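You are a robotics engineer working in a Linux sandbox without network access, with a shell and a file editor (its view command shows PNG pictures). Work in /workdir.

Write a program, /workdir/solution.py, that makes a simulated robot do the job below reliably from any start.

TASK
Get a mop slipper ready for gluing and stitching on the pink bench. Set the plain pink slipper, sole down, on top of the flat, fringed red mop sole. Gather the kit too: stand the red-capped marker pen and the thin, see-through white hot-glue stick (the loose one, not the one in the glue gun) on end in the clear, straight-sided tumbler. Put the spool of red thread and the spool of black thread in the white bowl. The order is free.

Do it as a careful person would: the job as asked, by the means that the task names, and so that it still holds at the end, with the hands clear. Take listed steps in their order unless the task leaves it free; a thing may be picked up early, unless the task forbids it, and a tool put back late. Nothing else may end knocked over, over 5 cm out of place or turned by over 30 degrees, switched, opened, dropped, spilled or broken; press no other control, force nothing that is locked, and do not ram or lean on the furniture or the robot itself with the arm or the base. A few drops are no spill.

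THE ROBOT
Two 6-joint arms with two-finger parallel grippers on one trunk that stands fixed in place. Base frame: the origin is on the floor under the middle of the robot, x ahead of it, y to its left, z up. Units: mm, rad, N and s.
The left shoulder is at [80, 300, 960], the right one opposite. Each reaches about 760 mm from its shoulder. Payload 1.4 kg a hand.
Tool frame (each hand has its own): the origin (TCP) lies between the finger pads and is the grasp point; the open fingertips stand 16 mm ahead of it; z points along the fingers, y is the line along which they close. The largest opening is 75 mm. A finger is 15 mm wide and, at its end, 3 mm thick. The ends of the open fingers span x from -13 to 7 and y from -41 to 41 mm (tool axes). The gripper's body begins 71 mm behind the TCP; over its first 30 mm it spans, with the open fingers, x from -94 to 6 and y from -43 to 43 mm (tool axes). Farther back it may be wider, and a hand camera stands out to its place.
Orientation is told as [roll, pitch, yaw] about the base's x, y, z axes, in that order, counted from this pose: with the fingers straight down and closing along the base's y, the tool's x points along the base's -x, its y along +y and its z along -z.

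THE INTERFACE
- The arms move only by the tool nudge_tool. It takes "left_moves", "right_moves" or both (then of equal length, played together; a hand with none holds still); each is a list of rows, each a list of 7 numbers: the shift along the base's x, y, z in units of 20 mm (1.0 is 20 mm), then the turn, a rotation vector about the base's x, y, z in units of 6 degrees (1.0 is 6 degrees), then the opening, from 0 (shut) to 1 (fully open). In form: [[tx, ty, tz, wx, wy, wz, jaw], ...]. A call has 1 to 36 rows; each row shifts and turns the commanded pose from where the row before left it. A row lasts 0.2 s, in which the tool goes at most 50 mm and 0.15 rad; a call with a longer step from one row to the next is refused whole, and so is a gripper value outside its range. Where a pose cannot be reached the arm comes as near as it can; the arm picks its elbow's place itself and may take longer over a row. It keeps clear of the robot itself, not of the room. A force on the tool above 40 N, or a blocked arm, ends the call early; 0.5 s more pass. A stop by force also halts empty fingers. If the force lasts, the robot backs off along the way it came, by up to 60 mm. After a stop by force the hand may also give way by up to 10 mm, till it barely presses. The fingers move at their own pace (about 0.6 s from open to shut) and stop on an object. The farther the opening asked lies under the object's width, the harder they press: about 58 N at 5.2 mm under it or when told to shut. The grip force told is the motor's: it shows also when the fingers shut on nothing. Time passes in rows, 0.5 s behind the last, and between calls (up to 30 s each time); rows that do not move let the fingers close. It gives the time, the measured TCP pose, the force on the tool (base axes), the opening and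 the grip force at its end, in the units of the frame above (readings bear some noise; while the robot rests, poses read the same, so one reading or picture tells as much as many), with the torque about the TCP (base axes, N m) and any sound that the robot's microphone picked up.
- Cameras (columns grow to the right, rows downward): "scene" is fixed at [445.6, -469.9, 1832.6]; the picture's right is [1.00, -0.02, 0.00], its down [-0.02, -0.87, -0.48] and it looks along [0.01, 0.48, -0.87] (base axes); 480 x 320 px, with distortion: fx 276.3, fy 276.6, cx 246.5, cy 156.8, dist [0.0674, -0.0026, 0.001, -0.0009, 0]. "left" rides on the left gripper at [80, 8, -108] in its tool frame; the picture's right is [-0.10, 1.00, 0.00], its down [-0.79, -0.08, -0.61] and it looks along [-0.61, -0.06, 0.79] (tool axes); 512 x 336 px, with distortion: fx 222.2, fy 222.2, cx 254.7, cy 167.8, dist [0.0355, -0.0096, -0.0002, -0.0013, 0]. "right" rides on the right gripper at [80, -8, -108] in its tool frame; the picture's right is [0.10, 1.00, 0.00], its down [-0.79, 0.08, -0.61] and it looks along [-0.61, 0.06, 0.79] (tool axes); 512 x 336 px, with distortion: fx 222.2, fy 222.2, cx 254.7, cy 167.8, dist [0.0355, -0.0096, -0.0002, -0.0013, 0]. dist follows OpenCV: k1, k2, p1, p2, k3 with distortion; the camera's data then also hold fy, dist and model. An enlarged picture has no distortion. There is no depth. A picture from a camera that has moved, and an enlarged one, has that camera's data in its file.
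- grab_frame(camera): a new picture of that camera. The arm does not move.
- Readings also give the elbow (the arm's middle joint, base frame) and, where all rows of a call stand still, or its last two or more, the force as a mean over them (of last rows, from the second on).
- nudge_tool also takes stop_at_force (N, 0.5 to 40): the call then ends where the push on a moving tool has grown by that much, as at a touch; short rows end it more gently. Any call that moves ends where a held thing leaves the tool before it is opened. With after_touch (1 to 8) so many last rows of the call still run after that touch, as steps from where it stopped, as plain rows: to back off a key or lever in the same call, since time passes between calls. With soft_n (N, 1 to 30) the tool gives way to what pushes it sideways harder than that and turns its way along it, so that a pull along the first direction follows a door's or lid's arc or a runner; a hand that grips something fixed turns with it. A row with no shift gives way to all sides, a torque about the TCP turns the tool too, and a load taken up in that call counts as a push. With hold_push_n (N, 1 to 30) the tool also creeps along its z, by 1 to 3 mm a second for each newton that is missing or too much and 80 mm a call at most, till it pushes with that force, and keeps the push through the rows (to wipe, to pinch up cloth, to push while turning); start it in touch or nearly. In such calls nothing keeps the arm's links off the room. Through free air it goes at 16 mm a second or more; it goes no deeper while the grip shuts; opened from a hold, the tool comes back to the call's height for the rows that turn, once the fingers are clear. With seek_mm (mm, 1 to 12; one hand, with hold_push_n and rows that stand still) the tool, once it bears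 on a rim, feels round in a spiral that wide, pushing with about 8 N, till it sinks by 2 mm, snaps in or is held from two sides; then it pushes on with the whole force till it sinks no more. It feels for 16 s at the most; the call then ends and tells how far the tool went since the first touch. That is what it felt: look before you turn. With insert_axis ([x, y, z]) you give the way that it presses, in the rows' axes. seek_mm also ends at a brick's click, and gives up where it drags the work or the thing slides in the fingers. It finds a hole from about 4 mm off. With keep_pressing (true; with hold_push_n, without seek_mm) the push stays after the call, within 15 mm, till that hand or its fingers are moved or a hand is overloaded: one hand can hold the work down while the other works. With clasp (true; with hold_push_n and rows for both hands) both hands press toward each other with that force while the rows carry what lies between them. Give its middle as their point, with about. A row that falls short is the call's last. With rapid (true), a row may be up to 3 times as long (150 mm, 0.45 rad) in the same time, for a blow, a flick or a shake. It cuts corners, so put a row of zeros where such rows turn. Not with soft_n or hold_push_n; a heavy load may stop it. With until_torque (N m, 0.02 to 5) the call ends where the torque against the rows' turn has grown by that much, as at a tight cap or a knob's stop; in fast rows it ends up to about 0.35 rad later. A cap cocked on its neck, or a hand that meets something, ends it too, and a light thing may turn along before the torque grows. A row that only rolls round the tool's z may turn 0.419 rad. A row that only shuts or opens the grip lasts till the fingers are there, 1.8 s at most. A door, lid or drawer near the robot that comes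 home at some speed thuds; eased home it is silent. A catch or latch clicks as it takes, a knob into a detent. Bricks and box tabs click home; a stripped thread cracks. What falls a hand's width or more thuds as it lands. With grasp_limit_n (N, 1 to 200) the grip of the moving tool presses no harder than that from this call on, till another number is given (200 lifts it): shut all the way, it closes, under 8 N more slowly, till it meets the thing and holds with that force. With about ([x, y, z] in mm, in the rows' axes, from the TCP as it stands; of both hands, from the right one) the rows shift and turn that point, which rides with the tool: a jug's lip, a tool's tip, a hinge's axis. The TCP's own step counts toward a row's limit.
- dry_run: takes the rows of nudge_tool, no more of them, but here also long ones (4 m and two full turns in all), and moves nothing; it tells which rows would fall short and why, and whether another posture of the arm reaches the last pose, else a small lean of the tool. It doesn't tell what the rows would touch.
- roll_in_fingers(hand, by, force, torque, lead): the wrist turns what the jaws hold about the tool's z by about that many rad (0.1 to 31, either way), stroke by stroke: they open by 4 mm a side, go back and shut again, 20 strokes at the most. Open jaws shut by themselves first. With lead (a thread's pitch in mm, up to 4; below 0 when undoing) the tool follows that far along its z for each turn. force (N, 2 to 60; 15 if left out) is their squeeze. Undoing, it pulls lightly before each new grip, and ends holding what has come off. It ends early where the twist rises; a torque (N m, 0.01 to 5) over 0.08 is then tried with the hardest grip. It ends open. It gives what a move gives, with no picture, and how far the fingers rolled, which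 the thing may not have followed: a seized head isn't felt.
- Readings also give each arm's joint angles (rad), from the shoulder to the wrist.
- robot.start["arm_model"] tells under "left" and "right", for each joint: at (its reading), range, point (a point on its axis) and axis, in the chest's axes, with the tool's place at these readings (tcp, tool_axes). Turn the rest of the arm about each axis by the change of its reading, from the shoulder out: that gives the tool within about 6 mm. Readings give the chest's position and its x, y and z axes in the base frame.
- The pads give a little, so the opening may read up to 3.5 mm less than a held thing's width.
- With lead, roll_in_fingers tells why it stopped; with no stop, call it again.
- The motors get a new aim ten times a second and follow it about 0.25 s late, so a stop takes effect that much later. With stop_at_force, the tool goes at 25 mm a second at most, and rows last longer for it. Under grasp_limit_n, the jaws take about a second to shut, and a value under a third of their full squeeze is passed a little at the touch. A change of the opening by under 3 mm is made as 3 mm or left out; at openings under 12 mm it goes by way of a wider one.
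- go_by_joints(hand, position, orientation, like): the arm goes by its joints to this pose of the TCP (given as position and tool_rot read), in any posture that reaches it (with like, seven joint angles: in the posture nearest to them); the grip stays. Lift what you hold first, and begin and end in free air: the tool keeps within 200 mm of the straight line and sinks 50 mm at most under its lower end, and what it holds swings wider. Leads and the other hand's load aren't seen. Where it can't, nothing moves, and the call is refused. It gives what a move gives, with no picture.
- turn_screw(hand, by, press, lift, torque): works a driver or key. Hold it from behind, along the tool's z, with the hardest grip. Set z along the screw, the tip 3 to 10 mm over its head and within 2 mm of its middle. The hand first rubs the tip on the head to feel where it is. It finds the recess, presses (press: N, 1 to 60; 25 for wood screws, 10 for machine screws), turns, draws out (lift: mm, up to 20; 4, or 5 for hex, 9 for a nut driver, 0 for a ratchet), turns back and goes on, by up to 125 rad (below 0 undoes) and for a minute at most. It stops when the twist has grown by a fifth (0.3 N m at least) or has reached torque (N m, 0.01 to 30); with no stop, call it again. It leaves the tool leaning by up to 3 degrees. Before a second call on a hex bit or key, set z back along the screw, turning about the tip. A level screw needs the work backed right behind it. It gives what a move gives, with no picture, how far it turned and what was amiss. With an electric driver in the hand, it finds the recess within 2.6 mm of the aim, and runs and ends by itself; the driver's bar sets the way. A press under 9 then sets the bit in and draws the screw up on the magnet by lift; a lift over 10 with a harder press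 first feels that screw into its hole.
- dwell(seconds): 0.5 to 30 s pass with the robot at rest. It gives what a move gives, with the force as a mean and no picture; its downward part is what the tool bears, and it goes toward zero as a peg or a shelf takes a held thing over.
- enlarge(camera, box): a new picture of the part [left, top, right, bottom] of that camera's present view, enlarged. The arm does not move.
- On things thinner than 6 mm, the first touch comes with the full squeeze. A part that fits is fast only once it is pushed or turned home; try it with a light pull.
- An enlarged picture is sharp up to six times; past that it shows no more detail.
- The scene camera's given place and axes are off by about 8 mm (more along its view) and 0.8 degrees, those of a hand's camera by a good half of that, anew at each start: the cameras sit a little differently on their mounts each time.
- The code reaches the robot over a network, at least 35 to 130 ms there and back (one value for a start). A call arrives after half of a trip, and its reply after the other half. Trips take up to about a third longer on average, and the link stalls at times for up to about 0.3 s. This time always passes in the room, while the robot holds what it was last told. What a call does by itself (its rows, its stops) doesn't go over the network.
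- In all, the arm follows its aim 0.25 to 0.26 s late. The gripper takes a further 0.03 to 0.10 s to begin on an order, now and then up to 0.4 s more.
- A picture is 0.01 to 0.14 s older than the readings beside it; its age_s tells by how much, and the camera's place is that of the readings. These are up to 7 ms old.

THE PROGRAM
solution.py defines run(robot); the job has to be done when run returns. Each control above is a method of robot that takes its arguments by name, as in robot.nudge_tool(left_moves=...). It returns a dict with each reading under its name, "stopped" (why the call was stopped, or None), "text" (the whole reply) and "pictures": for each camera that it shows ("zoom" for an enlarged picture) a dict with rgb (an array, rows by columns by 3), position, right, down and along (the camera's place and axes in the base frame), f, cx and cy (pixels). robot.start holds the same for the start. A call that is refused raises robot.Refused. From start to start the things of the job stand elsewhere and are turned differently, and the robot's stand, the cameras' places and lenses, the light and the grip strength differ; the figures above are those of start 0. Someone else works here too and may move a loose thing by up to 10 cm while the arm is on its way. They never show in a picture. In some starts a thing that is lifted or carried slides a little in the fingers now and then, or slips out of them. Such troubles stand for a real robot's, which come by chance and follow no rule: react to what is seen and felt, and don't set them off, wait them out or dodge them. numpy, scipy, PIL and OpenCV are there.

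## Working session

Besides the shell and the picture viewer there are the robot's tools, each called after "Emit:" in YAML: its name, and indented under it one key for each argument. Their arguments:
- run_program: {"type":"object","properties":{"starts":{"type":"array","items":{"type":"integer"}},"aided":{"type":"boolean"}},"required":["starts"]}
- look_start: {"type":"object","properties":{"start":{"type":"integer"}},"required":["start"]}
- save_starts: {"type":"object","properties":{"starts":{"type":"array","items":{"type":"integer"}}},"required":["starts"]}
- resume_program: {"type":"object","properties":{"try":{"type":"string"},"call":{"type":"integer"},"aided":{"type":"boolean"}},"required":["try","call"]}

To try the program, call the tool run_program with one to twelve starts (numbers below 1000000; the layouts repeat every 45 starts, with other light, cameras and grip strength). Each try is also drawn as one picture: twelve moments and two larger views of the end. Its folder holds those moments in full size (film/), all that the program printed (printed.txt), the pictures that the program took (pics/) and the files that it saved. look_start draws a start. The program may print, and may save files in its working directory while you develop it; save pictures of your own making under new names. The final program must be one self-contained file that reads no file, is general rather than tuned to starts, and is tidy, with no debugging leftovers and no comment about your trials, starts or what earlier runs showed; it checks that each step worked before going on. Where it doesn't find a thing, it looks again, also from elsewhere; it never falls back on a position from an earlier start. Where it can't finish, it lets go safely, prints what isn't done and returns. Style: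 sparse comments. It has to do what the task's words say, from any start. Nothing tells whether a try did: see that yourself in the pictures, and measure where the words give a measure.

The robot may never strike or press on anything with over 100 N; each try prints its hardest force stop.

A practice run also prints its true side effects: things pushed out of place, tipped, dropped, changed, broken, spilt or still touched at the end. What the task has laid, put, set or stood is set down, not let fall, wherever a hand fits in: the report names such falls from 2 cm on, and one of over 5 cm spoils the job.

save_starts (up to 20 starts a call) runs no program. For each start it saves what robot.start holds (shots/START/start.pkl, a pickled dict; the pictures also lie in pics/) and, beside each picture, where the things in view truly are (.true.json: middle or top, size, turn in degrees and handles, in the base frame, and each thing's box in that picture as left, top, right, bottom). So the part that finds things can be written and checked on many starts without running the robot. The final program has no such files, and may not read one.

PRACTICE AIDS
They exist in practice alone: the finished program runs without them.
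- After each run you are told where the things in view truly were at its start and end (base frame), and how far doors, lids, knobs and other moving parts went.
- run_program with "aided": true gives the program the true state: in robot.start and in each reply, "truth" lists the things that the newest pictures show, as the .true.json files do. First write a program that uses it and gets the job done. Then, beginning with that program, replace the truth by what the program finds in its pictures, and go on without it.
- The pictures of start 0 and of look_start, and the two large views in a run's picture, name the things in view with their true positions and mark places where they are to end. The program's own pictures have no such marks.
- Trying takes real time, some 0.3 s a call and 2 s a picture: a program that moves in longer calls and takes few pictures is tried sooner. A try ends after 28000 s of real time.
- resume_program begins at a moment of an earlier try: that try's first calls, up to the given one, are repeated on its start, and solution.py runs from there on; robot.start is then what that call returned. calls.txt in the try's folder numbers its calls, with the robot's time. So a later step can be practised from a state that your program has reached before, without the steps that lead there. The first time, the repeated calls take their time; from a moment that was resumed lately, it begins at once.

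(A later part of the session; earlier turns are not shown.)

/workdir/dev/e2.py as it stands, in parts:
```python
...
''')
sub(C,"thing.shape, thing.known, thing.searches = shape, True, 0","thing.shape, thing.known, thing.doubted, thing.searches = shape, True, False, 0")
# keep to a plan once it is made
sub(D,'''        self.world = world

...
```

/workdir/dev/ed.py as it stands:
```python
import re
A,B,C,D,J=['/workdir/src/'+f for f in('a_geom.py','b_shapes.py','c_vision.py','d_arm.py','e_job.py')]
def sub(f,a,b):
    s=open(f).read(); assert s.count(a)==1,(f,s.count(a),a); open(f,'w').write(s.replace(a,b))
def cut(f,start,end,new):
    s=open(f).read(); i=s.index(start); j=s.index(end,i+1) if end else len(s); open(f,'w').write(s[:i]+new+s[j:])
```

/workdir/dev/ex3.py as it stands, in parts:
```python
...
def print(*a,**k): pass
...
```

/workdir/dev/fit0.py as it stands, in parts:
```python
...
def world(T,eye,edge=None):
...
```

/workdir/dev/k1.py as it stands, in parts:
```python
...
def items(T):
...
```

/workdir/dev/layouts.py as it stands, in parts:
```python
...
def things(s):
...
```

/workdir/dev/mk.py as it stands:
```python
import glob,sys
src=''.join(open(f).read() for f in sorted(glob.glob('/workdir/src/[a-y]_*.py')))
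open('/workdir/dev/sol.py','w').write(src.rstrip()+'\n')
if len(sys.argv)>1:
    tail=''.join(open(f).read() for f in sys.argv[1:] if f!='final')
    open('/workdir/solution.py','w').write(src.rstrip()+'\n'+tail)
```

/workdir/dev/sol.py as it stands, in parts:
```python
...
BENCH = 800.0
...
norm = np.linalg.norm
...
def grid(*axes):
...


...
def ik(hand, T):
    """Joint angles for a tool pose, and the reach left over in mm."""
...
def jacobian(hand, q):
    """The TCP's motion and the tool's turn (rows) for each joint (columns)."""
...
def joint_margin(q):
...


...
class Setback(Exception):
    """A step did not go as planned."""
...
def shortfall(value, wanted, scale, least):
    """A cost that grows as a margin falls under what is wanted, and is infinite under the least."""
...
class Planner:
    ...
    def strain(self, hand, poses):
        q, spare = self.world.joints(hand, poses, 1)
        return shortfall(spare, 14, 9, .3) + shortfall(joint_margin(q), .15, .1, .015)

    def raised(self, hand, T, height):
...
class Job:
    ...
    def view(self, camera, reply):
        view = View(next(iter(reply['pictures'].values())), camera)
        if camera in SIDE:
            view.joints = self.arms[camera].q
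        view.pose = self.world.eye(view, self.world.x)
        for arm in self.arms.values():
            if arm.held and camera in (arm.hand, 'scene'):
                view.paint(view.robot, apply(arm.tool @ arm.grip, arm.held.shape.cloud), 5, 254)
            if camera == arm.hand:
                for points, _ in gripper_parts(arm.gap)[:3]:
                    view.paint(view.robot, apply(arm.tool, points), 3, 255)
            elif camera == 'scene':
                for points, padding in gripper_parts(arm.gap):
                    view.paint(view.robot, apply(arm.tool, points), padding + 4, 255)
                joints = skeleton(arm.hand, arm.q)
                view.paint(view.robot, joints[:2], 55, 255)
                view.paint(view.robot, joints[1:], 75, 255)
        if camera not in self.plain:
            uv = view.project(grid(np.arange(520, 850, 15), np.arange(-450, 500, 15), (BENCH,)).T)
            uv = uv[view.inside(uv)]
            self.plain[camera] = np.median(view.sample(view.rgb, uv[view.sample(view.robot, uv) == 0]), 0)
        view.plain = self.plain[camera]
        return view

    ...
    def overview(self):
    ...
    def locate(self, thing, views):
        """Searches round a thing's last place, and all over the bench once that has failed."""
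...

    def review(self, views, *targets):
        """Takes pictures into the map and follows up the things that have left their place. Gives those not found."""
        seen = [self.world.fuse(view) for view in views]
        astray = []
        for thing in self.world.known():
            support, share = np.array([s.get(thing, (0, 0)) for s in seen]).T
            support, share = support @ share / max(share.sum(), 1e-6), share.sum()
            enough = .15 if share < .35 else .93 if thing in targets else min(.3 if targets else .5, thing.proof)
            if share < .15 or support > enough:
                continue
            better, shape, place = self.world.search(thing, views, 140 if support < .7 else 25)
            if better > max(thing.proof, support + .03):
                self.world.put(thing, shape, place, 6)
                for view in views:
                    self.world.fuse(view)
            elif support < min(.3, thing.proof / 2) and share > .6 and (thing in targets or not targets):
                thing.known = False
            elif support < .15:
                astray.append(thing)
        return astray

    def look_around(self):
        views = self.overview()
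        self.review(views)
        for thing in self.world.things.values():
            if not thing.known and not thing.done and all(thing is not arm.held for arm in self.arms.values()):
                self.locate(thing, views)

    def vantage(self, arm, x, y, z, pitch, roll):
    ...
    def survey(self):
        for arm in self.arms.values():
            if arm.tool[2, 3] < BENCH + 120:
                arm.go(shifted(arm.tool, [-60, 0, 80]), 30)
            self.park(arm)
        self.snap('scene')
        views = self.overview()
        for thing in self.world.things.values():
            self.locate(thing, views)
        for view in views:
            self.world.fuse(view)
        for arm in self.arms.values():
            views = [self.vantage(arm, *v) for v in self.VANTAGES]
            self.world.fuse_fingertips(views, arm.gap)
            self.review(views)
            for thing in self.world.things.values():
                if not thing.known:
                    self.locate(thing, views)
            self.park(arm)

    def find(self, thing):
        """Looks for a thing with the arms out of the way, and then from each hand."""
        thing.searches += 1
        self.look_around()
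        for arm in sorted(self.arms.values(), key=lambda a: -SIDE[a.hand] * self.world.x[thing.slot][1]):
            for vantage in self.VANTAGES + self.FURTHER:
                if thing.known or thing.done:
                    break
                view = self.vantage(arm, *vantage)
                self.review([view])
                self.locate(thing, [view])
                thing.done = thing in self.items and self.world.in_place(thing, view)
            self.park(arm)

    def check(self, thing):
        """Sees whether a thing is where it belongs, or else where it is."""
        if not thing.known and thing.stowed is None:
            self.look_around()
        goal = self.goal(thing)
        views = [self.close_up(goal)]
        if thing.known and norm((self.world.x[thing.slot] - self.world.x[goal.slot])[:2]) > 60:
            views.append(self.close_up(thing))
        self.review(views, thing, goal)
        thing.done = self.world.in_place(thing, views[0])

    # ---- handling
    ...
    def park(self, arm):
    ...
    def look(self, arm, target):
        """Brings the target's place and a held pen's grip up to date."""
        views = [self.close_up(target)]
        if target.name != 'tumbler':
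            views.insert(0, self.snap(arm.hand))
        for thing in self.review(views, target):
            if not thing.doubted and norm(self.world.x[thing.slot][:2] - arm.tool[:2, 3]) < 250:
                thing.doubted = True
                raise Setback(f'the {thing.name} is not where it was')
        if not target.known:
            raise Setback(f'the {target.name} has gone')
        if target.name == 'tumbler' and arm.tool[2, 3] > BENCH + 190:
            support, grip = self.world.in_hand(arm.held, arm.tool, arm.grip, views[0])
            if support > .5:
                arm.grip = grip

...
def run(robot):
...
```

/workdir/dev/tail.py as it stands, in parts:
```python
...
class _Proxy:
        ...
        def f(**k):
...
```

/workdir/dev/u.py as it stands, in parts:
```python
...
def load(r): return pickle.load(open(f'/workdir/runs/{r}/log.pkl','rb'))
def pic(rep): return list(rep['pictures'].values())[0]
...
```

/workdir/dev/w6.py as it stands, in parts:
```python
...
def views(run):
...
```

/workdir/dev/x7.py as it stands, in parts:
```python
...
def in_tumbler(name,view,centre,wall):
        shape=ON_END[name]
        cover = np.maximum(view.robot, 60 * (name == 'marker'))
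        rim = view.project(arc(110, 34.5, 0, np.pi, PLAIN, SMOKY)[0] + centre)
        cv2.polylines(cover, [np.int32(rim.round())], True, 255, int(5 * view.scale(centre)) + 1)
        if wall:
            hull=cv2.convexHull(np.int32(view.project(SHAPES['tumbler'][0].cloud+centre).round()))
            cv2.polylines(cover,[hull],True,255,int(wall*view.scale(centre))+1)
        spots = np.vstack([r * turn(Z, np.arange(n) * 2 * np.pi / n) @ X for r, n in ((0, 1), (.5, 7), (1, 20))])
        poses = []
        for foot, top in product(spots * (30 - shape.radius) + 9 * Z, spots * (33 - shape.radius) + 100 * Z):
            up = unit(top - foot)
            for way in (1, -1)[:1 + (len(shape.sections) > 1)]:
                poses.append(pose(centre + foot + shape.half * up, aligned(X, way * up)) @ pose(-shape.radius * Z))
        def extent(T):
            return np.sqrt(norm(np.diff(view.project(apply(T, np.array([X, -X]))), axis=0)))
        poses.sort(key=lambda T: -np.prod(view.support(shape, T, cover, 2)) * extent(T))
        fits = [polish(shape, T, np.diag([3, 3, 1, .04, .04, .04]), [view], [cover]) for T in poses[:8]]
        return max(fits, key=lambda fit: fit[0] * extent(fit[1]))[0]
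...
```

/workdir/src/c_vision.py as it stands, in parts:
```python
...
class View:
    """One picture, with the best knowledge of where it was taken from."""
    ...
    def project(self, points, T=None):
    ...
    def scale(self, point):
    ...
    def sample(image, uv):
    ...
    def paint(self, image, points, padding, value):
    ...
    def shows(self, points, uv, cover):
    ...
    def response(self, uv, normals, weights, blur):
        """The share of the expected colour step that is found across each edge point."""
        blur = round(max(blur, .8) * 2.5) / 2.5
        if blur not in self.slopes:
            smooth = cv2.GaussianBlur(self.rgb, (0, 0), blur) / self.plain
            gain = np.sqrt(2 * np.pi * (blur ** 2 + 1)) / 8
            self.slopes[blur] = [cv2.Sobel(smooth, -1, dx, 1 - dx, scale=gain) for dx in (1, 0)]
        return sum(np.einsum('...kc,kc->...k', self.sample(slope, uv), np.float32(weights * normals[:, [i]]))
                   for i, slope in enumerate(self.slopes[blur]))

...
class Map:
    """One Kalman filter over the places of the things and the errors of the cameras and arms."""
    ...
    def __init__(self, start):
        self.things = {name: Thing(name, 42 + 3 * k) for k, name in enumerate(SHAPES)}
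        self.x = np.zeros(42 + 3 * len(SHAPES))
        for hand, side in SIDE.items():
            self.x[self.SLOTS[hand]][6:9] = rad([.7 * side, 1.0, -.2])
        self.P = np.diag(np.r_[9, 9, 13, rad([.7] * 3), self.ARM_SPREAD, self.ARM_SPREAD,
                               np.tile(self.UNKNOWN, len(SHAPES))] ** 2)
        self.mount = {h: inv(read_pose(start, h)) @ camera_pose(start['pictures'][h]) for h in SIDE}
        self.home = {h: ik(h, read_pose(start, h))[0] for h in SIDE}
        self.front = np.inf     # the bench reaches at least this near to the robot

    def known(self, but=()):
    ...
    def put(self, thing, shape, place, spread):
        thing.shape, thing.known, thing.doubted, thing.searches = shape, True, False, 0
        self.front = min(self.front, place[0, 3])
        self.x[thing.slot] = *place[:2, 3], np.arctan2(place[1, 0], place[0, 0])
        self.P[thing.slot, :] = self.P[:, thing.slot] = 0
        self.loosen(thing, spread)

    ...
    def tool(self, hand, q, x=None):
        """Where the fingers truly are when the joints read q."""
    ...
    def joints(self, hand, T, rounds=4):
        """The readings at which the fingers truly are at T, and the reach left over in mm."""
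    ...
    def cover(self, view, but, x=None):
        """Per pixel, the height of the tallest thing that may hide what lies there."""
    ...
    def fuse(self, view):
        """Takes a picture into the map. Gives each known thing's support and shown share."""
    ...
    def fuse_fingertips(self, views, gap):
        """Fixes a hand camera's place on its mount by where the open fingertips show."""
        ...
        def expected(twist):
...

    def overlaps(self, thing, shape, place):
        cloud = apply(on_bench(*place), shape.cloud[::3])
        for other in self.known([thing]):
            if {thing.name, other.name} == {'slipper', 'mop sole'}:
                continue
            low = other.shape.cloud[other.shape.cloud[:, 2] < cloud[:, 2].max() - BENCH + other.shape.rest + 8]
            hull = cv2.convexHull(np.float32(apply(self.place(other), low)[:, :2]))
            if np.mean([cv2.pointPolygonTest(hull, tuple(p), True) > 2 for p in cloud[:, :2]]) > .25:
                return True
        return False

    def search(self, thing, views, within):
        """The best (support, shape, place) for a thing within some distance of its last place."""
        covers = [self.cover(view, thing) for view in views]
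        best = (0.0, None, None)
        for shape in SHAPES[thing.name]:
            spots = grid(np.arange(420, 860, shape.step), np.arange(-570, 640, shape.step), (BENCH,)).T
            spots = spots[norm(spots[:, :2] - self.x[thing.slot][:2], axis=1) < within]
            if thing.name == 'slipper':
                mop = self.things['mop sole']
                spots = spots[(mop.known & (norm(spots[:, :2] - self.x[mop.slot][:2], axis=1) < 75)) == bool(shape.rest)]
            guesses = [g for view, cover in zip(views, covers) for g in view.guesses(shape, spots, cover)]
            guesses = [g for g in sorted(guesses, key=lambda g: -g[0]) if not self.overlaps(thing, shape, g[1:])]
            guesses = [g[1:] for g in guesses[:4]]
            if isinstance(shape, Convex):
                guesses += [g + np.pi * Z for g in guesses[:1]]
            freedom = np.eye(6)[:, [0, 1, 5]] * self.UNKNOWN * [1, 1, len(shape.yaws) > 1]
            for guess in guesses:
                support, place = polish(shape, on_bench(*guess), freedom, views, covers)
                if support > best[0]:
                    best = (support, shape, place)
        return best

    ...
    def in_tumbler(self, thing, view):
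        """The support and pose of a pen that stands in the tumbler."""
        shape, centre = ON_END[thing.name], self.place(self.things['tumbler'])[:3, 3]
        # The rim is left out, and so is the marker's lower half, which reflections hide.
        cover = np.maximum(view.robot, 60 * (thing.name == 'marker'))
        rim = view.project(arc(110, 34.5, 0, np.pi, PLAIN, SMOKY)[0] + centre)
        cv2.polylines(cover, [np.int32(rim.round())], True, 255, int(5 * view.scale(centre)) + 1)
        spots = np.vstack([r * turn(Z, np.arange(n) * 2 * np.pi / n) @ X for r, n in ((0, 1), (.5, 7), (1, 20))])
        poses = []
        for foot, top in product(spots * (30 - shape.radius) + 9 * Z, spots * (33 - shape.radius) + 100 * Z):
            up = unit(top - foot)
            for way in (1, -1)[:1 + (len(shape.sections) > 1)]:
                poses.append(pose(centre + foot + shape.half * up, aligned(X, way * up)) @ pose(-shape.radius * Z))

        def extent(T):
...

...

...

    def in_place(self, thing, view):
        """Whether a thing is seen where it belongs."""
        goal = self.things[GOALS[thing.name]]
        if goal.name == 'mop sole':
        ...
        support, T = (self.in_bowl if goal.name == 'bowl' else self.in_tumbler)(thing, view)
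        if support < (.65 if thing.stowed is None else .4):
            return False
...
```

```bash
cd /workdir/dev; cat > e3.py <<'EOF'
from ed import *
sub(C,'''            self.slopes[blur] = [cv2''','''            self.slopes = dict(list(self.slopes.items())[-1:])
            self.slopes[blur] = [cv2''')
sub(D,'''        q, spare = self.world.joints(hand, poses, 1)
        return shortfall(spare, 14, 9, .3) + shortfall(joint_margin(q), .15, .1, .015)
''','''        q, spare = ik(hand, poses)
        near = (spare > 0) & (joint_margin(q) > -.25)
        q, spare = self.world.joints(hand, poses[near], 1)
        cost = np.full(len(poses), np.inf)
        # The wrist's motor dips when the hand leans inward.
        cost[near] = (shortfall(spare, 14, 9, .3) + shortfall(joint_margin(q), .15, .1, .015)
                      + shortfall(np.pi - q[:, 1:4].sum(1), 0, .2, -9))
        return cost
''')
sub(J,'''                view.paint(view.robot, joints[1:], 75, 255)
''','''                view.paint(view.robot, joints[1:], 55, 255)
                view.paint(view.robot, joints[2] - [[0], [75]] * jacobian(arm.hand, arm.q)[3:, 4], 45, 255)
''')
cut(J,"    def review(self","    def look_around",'''    def review(self, views, *targets):
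        """Takes pictures into the map and follows up things that have left their place.

        Gives the things that it has lost track of, each with the share of its place that was in view.
        """
        seen = [self.world.fuse(view) for view in views]
        astray = {}
        for thing in self.world.known():
            support, share = np.array([s.get(thing, (0, 0)) for s in seen]).T
            support, share = support @ share / max(share.sum(), 1e-6), share.sum()
            enough = .15 if share < .35 else .93 if thing in targets else min(.3 if targets else .5, thing.proof)
            if share < .15 or support > enough:
                continue
            better, shape, place = self.world.search(thing, views, 140 if support < .7 else 25)
            if better > max(thing.proof, support + .03):
                self.world.put(thing, shape, place, 6)
                for view in views:
                    self.world.fuse(view)
            elif support < min(.3, thing.proof / 2):
                astray[thing] = share
        return astray

    def take_stock(self, views, *targets):
        for thing, share in self.review(views, *targets).items():
            thing.known = share < .6

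''')
sub(J,'''        views = self.overview()
        self.review(views)
''','''        views = self.overview()
        self.take_stock(views)
''')
sub(J,'''            self.world.fuse_fingertips(views, arm.gap)
            self.review(views)
''','''            self.world.fuse_fingertips(views, arm.gap)
            self.take_stock(views)
''')
sub(J,'''        self.review(views, thing, goal)
        thing.done = self.world.in_place(thing, views[0])
''','''        self.take_stock(views, thing, goal)
        thing.done = self.world.in_place(thing, views[0], expected=thing.done or thing.searches > 0)
''')
sub(J,'''                thing.done = thing in self.items and self.world.in_place(thing, view)
            self.park(arm)
''','''                thing.done = thing in self.items and self.world.in_place(thing, view)
            self.park(arm)
        if thing.stowed is not None and not thing.done:
            self.check(thing)
''')
cut(J,"        for thing in self.review(views, target):","        if target.name == 'tumbler' and",'''        for thing in self.review(views, target):
            # A doubt that a look from afar has once cleared up is put down to glare or a hidden view.
            if not thing.doubted and norm(self.world.x[thing.slot][:2] - arm.tool[:2, 3]) < 250:
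                thing.doubted = True
                raise Setback(f'the {thing.name} is not where it was')
''')
sub(C,'''        thing.shape, thing.known, thing.doubted, thing.searches = shape, True, False, 0
        self.front = min(self.front, place[0, 3])
''','''        thing.shape, thing.known, thing.searches = shape, True, 0
        thing.doubted &= norm(place[:2, 3] - self.x[thing.slot][:2]) < 15
''')
sub(C,"self.front = np.inf     # the bench reaches at least this near to the robot","self.front = 400.0      # the bench's near edge")
sub(C,"spots = grid(np.arange(420, 860, shape.step)","spots = grid(np.arange(self.front + 3, 860, shape.step)")
sub(C,'''    def overlaps(self''','''    def find_front(self, views):
        xs, ys = np.arange(400, 560, 3), np.arange(-450, 500, 15)
        points = grid(xs, ys, (BENCH,)).T.reshape(len(xs), len(ys), 3)
        shown = plain = 0
        for view in views:
            uv = view.project(points)
            tint = view.sample(view.rgb / view.plain, uv)
            free = view.shows(points.reshape(-1, 3), uv.reshape(-1, 2), self.cover(view, None)).reshape(uv.shape[:2])
            shown = shown + free.sum(1)
            plain = plain + (free & (np.ptp(tint, axis=2) < .13 * tint[..., 0]) & (tint[..., 0] > .6)).sum(1)
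        self.front = xs[np.cumsum(np.r_[0, (plain - shown / 2)[:-1]] / np.maximum(shown, 1)).argmin()]

    def overlaps(self''')
sub(J,'''        views = self.overview()
        for thing in self.world.things.values():
            self.locate(thing, views)
''','''        views = self.overview()
        self.world.find_front(views)
        self.world.front -= 25
        for thing in self.world.things.values():
            self.locate(thing, views)
''')
sub(J,'''            self.park(arm)

    def find(self''','''            self.park(arm)
        self.world.find_front(self.overview()[:4])

    def find(self''')
sub(C,'''        # The rim is left out, and so is the marker's lower half, which reflections hide.
''','''        # The rim and the walls are left out, and so is the marker's lower half, which reflections hide.
''')
sub(C,'''        cv2.polylines(cover, [np.int32(rim.round())], True, 255, int(5 * view.scale(centre)) + 1)
''','''        walls = cv2.convexHull(np.int32(view.project(self.things['tumbler'].shape.cloud + centre).round()))
        for line, width in ((np.int32(rim.round()), 5), (walls, 9)):
            cv2.polylines(cover, [line], True, 255, int(width * view.scale(centre)) + 1)
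''')
sub(C,'''    def in_place(self, thing, view):
        """Whether a thing is seen where it belongs."""''','''    def in_place(self, thing, view, expected=False):
        """Whether a thing is seen where it belongs; a glimpse will do where it is expected."""''')
sub(C,"if support < (.65 if thing.stowed is None else .4):","if support < (.65 if thing.stowed is None else .15 if expected else .42):")
EOF
python3 e3.py; python3 mk.py; cat > x10.py <<'EOF'
from u import *
from v import getview
import glob
from multiprocessing import Pool
def one(f):
    cv2.setNumThreads(1);run=f.split('/')[-2];L=load(run);V=pickle.load(open(f,'rb'));W=Map(L[0][2]);c=V[0][0];vs=[]
    for n,k,r in L[:c]:
        if n=='enlarge': w=View(pic(r),'scene');w.plain=V[0][7];vs.append(w)
    W.find_front(vs);a=W.front
    t={t['name']:t for t in L[0][2]['truth']};d=[v for k,v in t.items() if 'drawer' in k]
    return run[9:],a,round(d[0]['centre'][0]-220) if d else None
if __name__=='__main__':
    print(' '.join('%s:%s/%s'%o for o in Pool(2).map(one,sorted(glob.glob('/workdir/runs/0[12][790]_*/views.pkl')))))
EOF
python3 x10.py
```

```text
0:451/450 16:466/450 18:499/500 25:493/500 26:454/450 27:430/450 28:508/500 29:493/500 30:439/450 31:448/450 32:451/450 33:460/450 34:559/450 13:451/450 16:466/450 17:451/450 18:499/500 20:463/450 22:427/450 25:493/500 29:493/500 32:451/450 34:559/450 0:451/450 1:451/450 10:490/500 11:517/500 35:421/450 36:475/450 37:445/450 38:436/450 5:439/450 6:439/450 8:463/450
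```

```bash
cd /workdir; ls; ls dev src; wc -l src/*.py; cat dev/mk.py; cat dev/tail.py
```

```text
dev
pics
runs
shots
solution.py
src
src_bak1
src_bak2
start0
dev:
a.png
b.png
c.png
c1.py
c2.py
c3.py
c4.py
c5.npy
c5.py
c6.py
cal
chk.py
core0.py
e1.py
e2.py
e3.py
ed.py
ex1.py
ex2.py
ex3.py
ex4.py
exp_cal.py
exp_grasp.py
exp_sag.py
fit0.py
fused.pkl
g1.py
g2.py
g3.py
h1.py
hand.pkl
hand2.pkl
k1.py
k10.py
k11.py
k12.py
k13.py
k14.py
k15.py
k16.py
k17.py
k1a.txt
k2.py
k3.py
k4.py
k5.py
k6.py
k7.py
k8.py
k9.py
l2.py
lay.png
lay2.png
layouts.py
m0.png
m1.py
m18.png
m2.py
m27.png
m36.png
m9.png
mk.py
mont.py
n.sh
p1.py
p2.py
p3.py
p4.py
p5.py
q1.py
q1.txt
q2.py
q3.py
q3.txt
replay.py
rp.py
rp2.py
s.py
scenecal.pkl
scenecal2.pkl
sol.py
t1.py
t2.py
t3.py
t4.py
t5.py
t6.py
t7.py
t8.py
tail.py
tile.py
tips.py
tumb.pkl
u.py
v.py
v1.py
v2.py
v3.py
v4.py
views.pkl
vis0.py
w1.py
w2.py
w3.py
w4.py
w5.py
w6.py
w7.py
x1.py
x10.py
x2.py
x3.py
x4.py
x5.py
x6.py
x7.py
x8.py
x9.py

src:
a_geom.py
b_shapes.py
c_vision.py
d_arm.py
e_job.py
  152 src/a_geom.py
  185 src/b_shapes.py
  488 src/c_vision.py
  395 src/d_arm.py
  363 src/e_job.py
 1583 total
import glob,sys
src=''.join(open(f).read() for f in sorted(glob.glob('/workdir/src/[a-y]_*.py')))
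open('/workdir/dev/sol.py','w').write(src.rstrip()+'\n')
if len(sys.argv)>1:
    tail=''.join(open(f).read() for f in sys.argv[1:] if f!='final')
    open('/workdir/solution.py','w').write(src.rstrip()+'\n'+tail)


# ===== development logging =====
import pickle as _pk, time as _tm, traceback as _tb
np.set_printoptions(precision=1, suppress=True, linewidth=220)
_NOTES = []
_LOG = []
def _note(*a):
    _NOTES.append('%3d ' % len(_LOG) + ' '.join(str(x) for x in a))
class _Proxy:
    def __init__(s, r): s._r = r; s.start = r.start; s.Refused = r.Refused; _LOG.append(('start', None, r.start))
    def __getattr__(s, n):
        def f(**k):
            rep = getattr(s._r, n)(**k); _LOG.append((n, k, rep))
            if rep.get('stopped'): _note('STOPPED', rep['stopped'])
            return rep
        return f
def _short(x):
    if isinstance(x, Thing): return x.name
    if isinstance(x, Arm): return x.hand
    if isinstance(x, Move): return 'Move(c%.1f p%s pitch%.0f gap%.0f)' % (x.cost, x.pose[:3, 3], np.degrees(np.arccos(-x.pose[2, 2].clip(-1, 1))), x.gap)
    if isinstance(x, np.ndarray) and x.shape == (4, 4): return str(x[:3, 3])
    if isinstance(x, (list, tuple)): return '[' + ','.join(_short(y) for y in x) + ']'
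    if isinstance(x, dict): return ' '.join('%s:%s' % (_short(k)[:5], _short(v)) for k, v in x.items() if not (isinstance(v, tuple) and v[1] == 0))
    if isinstance(x, (float, np.floating)): return '%.2f' % x
    if isinstance(x, View): return x.camera
    if isinstance(x, Shape): return 'lying' if x.lying else 'rest' if x.rest else 'S'
    if callable(x): return 'f'
    return str(x)
def _wrap(cls, name, show_args=True, extra=None):
    if not hasattr(cls, name): return
    f = getattr(cls, name)
    def g(self, *a, **k):
        try: r = f(self, *a, **k)
        except Setback as e:
            if not getattr(e, 'told', 0): _note('SETBACK in', name, e); e.told = 1
            raise
        if extra != 'quiet': _note(name, _short([x for x in a if not isinstance(x, list)]) if show_args else '', '->', _short(r) if r is not None else '', extra(self, a, k, r) if extra else '')
        return r
    setattr(cls, name, g)
_VIEWS = []
def _fz(w, a, k, r):
    v = a[0]
    _VIEWS.append((len(_LOG), v.camera, np.uint8(v.rgb), v.pose.copy(), v.f, v.centre, v.dist, v.plain, v.robot, {t.name: (SHAPES[t.name].index(t.shape), w.x[t.slot].copy()) for t in w.known()}))
    return ''
def _force(s): return next(r for n, k, r in _LOG[::-1] if 'left_position' in r)[s.hand + '_ft_force']
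_wrap(Map, 'fuse', extra=_fz); _wrap(Map, 'search'); _wrap(Map, 'fuse_fingertips', extra=lambda w, a, k, r: w.x[w.SLOTS[a[0][0].camera]][12:15])
_wrap(Arm, 'go', extra=lambda s, a, k, r: 'err %s F %s gap %s n=%s' % (s.tool[:3, 3] - a[0][:3, 3], _force(s), s.gap, k.get('within')) + ' ' + _held(s))
_wrap(Arm, 'set_jaw', extra=lambda s, a, k, r: 'gap %s at %s' % (s.gap, s.tool[:3, 3]))
_wrap(Planner, 'taking'); _wrap(Planner, 'drawing', extra=lambda s, a, k, r: r and r.haul)
for _n in ('approach', 'take', 'set_down', 'deliver', 'draw', 'withdraw', 'find', 'look', 'last_look', 'let_go', 'look_around', 'still_holds'): _wrap(Job, _n)
for _n in ('in_place', 'in_bowl', 'in_tumbler'): _wrap(Map, _n)
_wrap(Planner, 'choose', False)
_HAND = []
_wrap(Map, 'in_hand', False, extra=lambda w, a, k, r: (_HAND.append((len(_LOG), a[0].name, a[1], a[2], r, a[3].pose, a[3].robot)), 'turn %s shift %s' % (np.degrees(rotvec(r[1][:3, :3] @ a[2][:3, :3].T)), r[1][:3, 3] - a[2][:3, 3]))[1])
_wrap(Job, 'travel', extra=lambda s, a, k, r: 'err %s gap %s' % (a[0].tool[:3, 3] - a[1][:3, 3], a[0].gap) + ' ' + _held(a[0]))
_wrap(Job, 'survey', extra=lambda s, a, k, r: '\n'.join([''] + ['    %s %s %s' % (h, np.degrees(s.world.x[Map.SLOTS[h]][:9]), s.world.x[Map.SLOTS[h]][9:15]) for h in SIDE] + ['    ' + ' '.join('%s %s' % (t.name[:5], s.world.x[t.slot] * [1, 1, 57.3]) for t in s.world.known())]))
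def _truth():
    T = next((r['truth'] for n, k, r in _LOG[::-1] if r.get('truth')), [])
    return T
_TN = {'slipper': 'right-foot plain slipper', 'bowl': 'white bowl', 'marker': 'marker pen', 'red spool': 'thread spool', 'black spool': 'thread spool'}
def _tell(thing, near):
    c = [t for t in _truth() if t['name'] == _TN.get(thing.name, thing.name)]
    if not c: return ''
    t = min(c, key=lambda t: norm(np.array(t['centre']) - near))
    return 'TRUE %s foot %.0f tilt %s yaw %.0f d=%s' % (t['centre'], t['foot_top_z'][0], t['tilt'], t['yaw'], np.array(t['centre']) - near)
def _held(arm):
    if not arm.held: return ''
    T = arm.tool @ arm.grip
    c = arm.held.shape.cloud
    return _tell(arm.held, apply(T, (c.max(0) + c.min(0)) / 2 * [0, 0, 1])[0])
_run = run
def run(robot):
    t0 = _tm.process_time()
    try:
        p = _Proxy(robot); _run(p)
        if robot.start.get('truth'): p.grab_frame(camera='scene')
    except Exception:
        _note(_tb.format_exc()); raise
    finally:
        _note('cpu %.0f' % (_tm.process_time() - t0))
        open('notes.txt', 'w').write('\n'.join(_NOTES) + '\n'); _pk.dump(_LOG, open('log.pkl', 'wb')); _pk.dump(_HAND, open('hand.pkl', 'wb'))
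        _pk.dump([v[:2] + (None,) + v[3:8] + (None, v[9]) for v in _VIEWS], open('views.pkl', 'wb'))
```

```bash
cd /workdir; cat src/a_geom.py src/b_shapes.py
```

```text
"""Sets the slipper on the mop sole, the spools in the bowl, and the marker and glue stick in the tumbler."""
from collections import namedtuple
from contextlib import suppress
from functools import lru_cache
from itertools import product

import cv2
import numpy as np
from scipy.spatial import cKDTree
from scipy.spatial.transform import Rotation

BENCH = 800.0
X, Y, Z = np.eye(3)
SIDE = {'left': 1, 'right': -1}
GOALS = {'slipper': 'mop sole', 'red spool': 'bowl', 'black spool': 'bowl', 'glue stick': 'tumbler', 'marker': 'tumbler'}
rad = np.radians
norm = np.linalg.norm


# ---------------------------------------------------------------- geometry and kinematics

def unit(v):
    return v / np.maximum(norm(v, axis=-1, keepdims=True), 1e-9)


def turn(axis, angle=1.0):
    v = np.asarray(angle, float)[..., None] * axis
    return Rotation.from_rotvec(v.reshape(-1, 3)).as_matrix().reshape(v.shape + (3,))


def rotvec(R):
    return Rotation.from_matrix(R).as_rotvec()


def pose(p=(0, 0, 0), R=np.eye(3)):
    p = np.asarray(p, float)
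    T = np.zeros(np.broadcast_shapes(p.shape[:-1], R.shape[:-2]) + (4, 4))
    T[..., :3, :3], T[..., :3, 3], T[..., 3, 3] = R, p, 1
    return T


def inv(T):
    R = np.swapaxes(T[..., :3, :3], -1, -2)
    return pose(-(R @ T[..., :3, 3:])[..., 0], R)


def apply(T, points):
    return points @ np.swapaxes(T[..., :3, :3], -1, -2) + T[..., None, :3, 3]


def shifted(T, by):
    return pose(T[..., :3, 3] + by, T[..., :3, :3])


def twisted(T, twist):
    return pose(T[..., :3, 3] + twist[..., :3], turn(twist[..., 3:]) @ T[..., :3, :3])


def about(poses, point, R):
    return pose(point + (R @ (poses[..., :3, 3] - point)[..., None])[..., 0], R @ poses[..., :3, :3])


def aligned(a, b):
    """The shortest turns that take the unit vector a to the unit vectors b."""
    axis = np.cross(a, b)
    return turn(unit(axis + 1e-9 * X), np.arctan2(norm(axis, axis=-1), b @ a))


def on_bench(x, y, yaw):
    return pose((x, y, BENCH), turn(Z, yaw))


def twist_between(A, B):
    return np.r_[B[:3, 3] - A[:3, 3], rotvec(B[:3, :3] @ A[:3, :3].T)]


def grid(*axes):
    return np.array(list(product(*axes)), float).T


def pointing(azimuth, pitch, roll=0.0):
    """Tool axes with the fingers leaning from straight down toward an azimuth."""
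    return turn(Z, azimuth) @ turn(Y, np.pi - pitch) @ turn(Z, roll)


UPPER, FORE, LINK = 264.0, 252.3, 73.8
WRIST = np.array([-43.3, 0, -166.7])


def base(hand):
    return np.array([60.0, 300 * SIDE[hand], 960])


def skeleton(hand, q):
    """The elbow and the two wrist joints for joint angles q."""
    slope = np.cumsum(q[..., 1:4], -1)
    out = 20 + np.cumsum(np.sin(slope) * [UPPER, FORE, LINK], -1)
    up = np.cumsum(np.cos(slope) * [UPPER, FORE, LINK], -1)
    return base(hand) + np.stack([out * np.cos(q[..., :1]), out * np.sin(q[..., :1]), up], -1)


def fk(hand, q):
    R = turn(Z, q[..., 0]) @ turn(Y, q[..., 1:4].sum(-1)) @ turn(X, q[..., 4]) @ turn(Z, q[..., 5])
    return pose(skeleton(hand, q)[..., 2, :] - R @ WRIST, R)


def ik(hand, T):
    """Joint angles for a tool pose, and the reach left over in mm."""
    W = T[..., :3, 3] + T[..., :3, :3] @ WRIST - base(hand)
    azimuth = np.arctan2(W[..., 1], W[..., 0])
    M = turn(Z, -azimuth) @ T[..., :3, :3]
    slope = np.arctan2(M[..., 0, 2], M[..., 2, 2]) % (2 * np.pi)
    out = np.hypot(W[..., 0], W[..., 1]) - 20 - LINK * np.sin(slope)
    up = W[..., 2] - LINK * np.cos(slope)
    span = np.hypot(out, up)
    bend = np.arccos(np.clip((span ** 2 - UPPER ** 2 - FORE ** 2) / (2 * UPPER * FORE), -1, 1))
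    shoulder = np.arctan2(out, up) - np.arctan2(FORE * np.sin(bend), UPPER + FORE * np.cos(bend))
    q = np.stack([azimuth, shoulder, bend, slope - shoulder - bend, -np.arcsin(np.clip(M[..., 1, 2], -1, 1)),
                  np.arctan2(M[..., 1, 0], M[..., 1, 1])], -1)
    return q, UPPER + FORE - span


def jacobian(hand, q):
    """The TCP's motion and the tool's turn (rows) for each joint (columns)."""
    joints, T, F = skeleton(hand, q), fk(hand, q), turn(Z, q[..., 0])
    across = F[..., 1]
    axes = np.stack([F[..., 2], across, across, across, (F @ turn(Y, q[..., 1:4].sum(-1)))[..., 0], T[..., :3, 2]], -2)
    pivots = np.concatenate([base(hand) + np.array([[0], [20]]) * F[..., None, :, 0], joints, joints[..., 2:, :]], -2)
    return np.swapaxes(np.concatenate([np.cross(axes, T[..., None, :3, 3] - pivots), axes], -1), -1, -2)


def sag(q):
    """How far the links bend under their own weight, as joint angles."""
    upper, fore, hand = np.moveaxis(np.sin(np.cumsum(q[..., 1:4], -1)), -1, 0)
    return rad(np.stack([0 * hand, .27 * upper + .24 * fore + .12 * hand, .07 * fore, .23 * hand,
                         .28 * np.cos(q[..., 1:4].sum(-1)) * np.sin(q[..., 4]), -.12 * hand * np.sin(q[..., 5])], -1))


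def bent(q, least):
    """Nearly the same pose, with the elbow bent by at least an angle."""
    return q + np.maximum(least - q[..., 2:3], 0) * [0, -.49, 1, -.51, 0, 0]


def joint_margin(q):
    return np.min(np.minimum(q - [-1.2, -1.2, -1.0, -1.29, -1.4, -2.05], [1.2, 2.0, 2.7, 1.77, 1.4, 2.05] - q), -1)


def read_pose(reply, hand):
    R = Rotation.from_euler('xyz', reply[hand + '_tool_rot']).as_matrix()
    return pose(reply[hand + '_position'], R @ np.diag([-1.0, 1, -1]))


# ---------------------------------------------------------------- shapes

# Colours as multiples of the bench's own.
PLAIN, WHITE, RED, BLACK = (1, 1, 1), (.96, 1.34, 1.48), (.62, .24, .24), (.2, .18, .18)
TAN, MILKY, PINK, CRIMSON = (.79, .89, .71), (.87, 1.0, 1.01), (.98, 1.2, 1.38), (.9, .28, .56)
SMOKY, PALE, OLIVE = (.45, .45, .45), (.82, 1.03, 1.09), (.83, .88, .81)


@lru_cache(None)
def contrast(a, b):
    """Channel weights that give 1 for the step from colour b to a, and little for shading."""
    a, b = np.array(a, float), np.array(b, float)
    w = np.linalg.solve(.04 * np.eye(3) + np.outer(a, a) + np.outer(b, b), a - b)
    return w / (w @ (a - b))


def rings(profile, spacing=7.0):
    """Points on the surface that an (r, z) profile sweeps round the z axis."""
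    profile = np.array(profile, float)
    points = []
    for a, b in zip(profile, profile[1:]):
        for r, z in np.linspace(a, b, int(norm(b - a) / spacing) + 2):
            angle = np.linspace(0, 2 * np.pi, int(2 * np.pi * r / spacing) + 6, endpoint=False)
            points.append(np.c_[r * np.cos(angle), r * np.sin(angle), angle * 0 + z])
    return np.unique(np.vstack(points).round(3), axis=0)


def arc(z, r, middle, half, left, right):
    n = max(5, int(2 * half * r / 5))
    angle = middle + half * ((np.arange(n) + .5) * 2 / n - 1)
    out = np.c_[np.cos(angle), np.sin(angle), np.zeros(n)]
    return r * out + z * Z, np.cross(Z, out), np.tile(contrast(left, right), (n, 1))


class Shape:
    """Origin on the bench, z up. edges(eye) gives outline points, their tangents and colour steps."""
    yaws = np.zeros(1)
    step = 3.0
    rough = 0.5
    rest = 0.0
    shadow = 0.0        # the contact shadow swallows edges lower than this
    steepness = 0.0     # the least slope of a line of sight along which the outline is sharp
    radius = 45.0
    height = 0.0
    seed = None
    lying = False


class Lathe(Shape):
    """Sections (from, to, radius, colour) on one axis, standing along z or lying along x."""

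    def __init__(self, sections, lying=False, step=3.0, both_ways=False):
        self.sections, self.lying, self.step = sections, lying, step
        self.radius = max(s[2] for s in sections)
        self.half = sections[-1][1]
        self.shadow = 5.5 if self.radius > 5 else -1
        self.frame = pose(self.radius * Z, turn(Y, np.pi / 2)) if lying else pose(self.half * Z)
        profile = [(0, -self.half)] + [(r, z) for a, b, r, _ in sections for z in (a, b)] + [(0, self.half)]
        self.cloud = apply(self.frame, rings(profile))
        if lying:
            span = 2 * np.pi if both_ways else np.pi
            self.yaws = np.linspace(0, span, int(span * self.half / step / 1.3) + 6, endpoint=False)
            self.seed = (self.radius, next(c for a, b, r, c in sections if b > 0))

    def edges(self, eye):
        eye = apply(inv(self.frame), eye)[0]
        toward, far = np.arctan2(eye[1], eye[0]), np.hypot(eye[0], eye[1])
        parts = []
        for a, b, r, colour in self.sections:
            n = int((b - a) / 6)
            for side in (1, -1):
                angle = toward + side * np.arccos(min(r / far, .99))
                along = np.linspace(a + 2.5, b - 2.5, n)[:, None] * Z
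                parts.append((along + r * np.array([np.cos(angle), np.sin(angle), 0]),
                              np.tile(side * Z, (n, 1)), np.tile(contrast(colour, PLAIN), (n, 1))))
        for (_, z, r0, below), (_, _, r1, above) in zip(self.sections, self.sections[1:]):
            if below != above:
                parts.append(arc(z, max(r0, r1) if (eye[2] > z) == (r1 > r0) else min(r0, r1), toward, 1.1,
                                 above, below))
        for sign, (_, _, r, colour) in ((-1, self.sections[0]), (1, self.sections[-1])):
            facing = sign * eye[2] > self.half
            colours = (colour, PLAIN) if facing == (sign > 0) else (PLAIN, colour)
            parts.append(arc(sign * self.half, r, toward + np.pi * facing, 1.45, *colours))
        points, tangents, weights = map(np.vstack, zip(*parts))
        shown = np.ones(len(points), bool)
        for a, b, r, _ in self.sections:
            for z in (a, b):
                t = (z - points[:, 2]) / (eye[2] - points[:, 2] + 1e-6)
                crossing = points[:, :2] + t[:, None] * (eye - points)[:, :2]
                shown &= (t < 1e-4) | (t > 1) | (norm(crossing, axis=1) > r - .05)
        return apply(self.frame, points[shown]), tangents[shown] @ self.frame[:3, :3].T, weights[shown]


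class Vessel(Shape):
    """An open vessel, seen by its rim: circles (radius, colour inside, colour outside)."""

    def __init__(self, profile, circles, step, steepness):
        self.profile, self.step, self.steepness = np.array(profile, float), step, steepness
        self.radius, self.height = self.profile[-1]
        self.cloud = rings(profile)
        parts = [arc(self.height, r, 0, np.pi, inside, outside) for r, inside, outside in circles]
        self.rim = tuple(map(np.vstack, zip(*parts)))

    def edges(self, eye):
        return self.rim


class Convex(Shape):
    """A nearly convex thing, seen by the hull of its corners."""
    yaws = rad(np.arange(0, 360, 6))

    def __init__(self, corners, colour, step, rough, rest=0.0):
        self.step, self.rough, self.rest = step, rough, rest
        self.cloud = corners + rest * Z
        self.weight = contrast(colour, PLAIN)
        self.seed = (rest + corners[:, 2].max() * .7, colour)

    def ring(self, eye):
        flat = (self.cloud - eye)[:, :2] / np.maximum(eye[2] - self.cloud[:, 2:], 5)
        return self.cloud[cv2.convexHull(np.float32(flat * 1000), returnPoints=False)[:, 0]]

    def edges(self, eye):
        start = self.ring(eye)
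        side = np.roll(start, -1, 0) - start
        length = norm(side, axis=1)
        count = np.where(length < 45, np.round(length / 10), 0).astype(int)
        k = np.repeat(np.arange(len(start)), count)
        share = (np.arange(len(k)) - (np.cumsum(count) - count)[k] + .5) / count[k]
        return start[k] + share[:, None] * side[k], unit(side[k]), np.tile(self.weight, (len(k), 1))


class Flat(Convex):
    steepness = .35

    def ring(self, eye):
        return np.vstack([self.cloud[1::2], self.cloud[-2::-2]])


def slab(outline, heights):
    return np.array([(x, y, z) for x, left, right in outline for y in (left, right) for z in heights], float)


def slipper_corners(outline, crown, sole, boxy):
    """The sole, and over its front the arches of the vamp: crown holds their heights."""
    angle = np.linspace(0, np.pi, 13)[1:-1]
    across, up = np.sign(np.cos(angle)) * np.abs(np.cos(angle)) ** boxy, np.sin(angle) ** boxy
    arches = []
    for k, ((x, left, right), top) in enumerate(zip(outline[5:], crown)):
        arches.append(np.c_[x - 17 * up * (k == 0), (left + right) / 2 + ((left - right) / 2 - 3) * across,
                            sole[1] + (top - sole[1]) * up])
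    return np.vstack([slab(outline, sole)] + arches)


# Outlines as (x, left edge, right edge), the toe toward +x.
SLIPPER_OUTLINE = [(-137, 8, -10), (-128, 27, -31), (-113, 38, -41), (-90, 43, -44), (-55, 42, -43), (-20, 44, -43),
                   (5, 48, -46), (30, 53, -51), (55, 56, -55), (80, 57, -52), (100, 54, -42), (118, 44, -31),
                   (131, 30, -15), (138, 14, 3)]
MOP_OUTLINE = [(-159, 14, -14), (-147, 40, -40), (-128, 56, -57), (-100, 66, -63), (-60, 63, -62), (-20, 63, -63),
               (20, 71, -71), (55, 77, -77), (85, 77, -76), (115, 67, -63), (143, 46, -44), (160, 22, -9)]
SLIPPER = slipper_corners(SLIPPER_OUTLINE, (71, 68, 62, 56, 50, 45, 37, 23), (10.5, 15), .95)
MOP_TOP = 15.0


def spool(flange, thread, lying):
    return Lathe([(-21.5, -17.5, 14, flange), (-17.5, 17.5, 12.5, thread), (17.5, 21.5, 14, flange)], lying)


def stick(colour):
    return Lathe([(-50, 50, 3.5, colour)], True, 2.5)


SHAPES = {
    'mop sole': [Flat(slab(MOP_OUTLINE, (10,)), CRIMSON, 8, 3.0)],
    'bowl': [Vessel([(0, 8), (30, 8), (48, 16), (61, 30), (69, 45), (74, 61)], [(74.5, WHITE, PLAIN)], 5, .25)],
    'slipper': [Convex(SLIPPER, PINK, 6, 1.0), Convex(SLIPPER, PINK, 6, 1.0, rest=MOP_TOP)],
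    'marker': [Lathe([(-67.5, -59.5, 7.7, RED), (-59.5, 19, 8.3, PALE), (19, 67.5, 8.8, RED)], True, 4, True)],
    'red spool': [spool(PALE, RED, False), spool(PALE, RED, True)],
    'black spool': [spool(TAN, BLACK, False), spool(TAN, BLACK, True)],
    'tumbler': [Vessel([(0, 10), (30, 10), (34.5, 110)], [(36, SMOKY, PLAIN), (33.2, PLAIN, SMOKY)], 3, .42)],
    'glue stick': [stick(MILKY)],
}
# On end, the stick catches less light.
ON_END = {'marker': SHAPES['marker'][0], 'glue stick': stick(OLIVE)}
```

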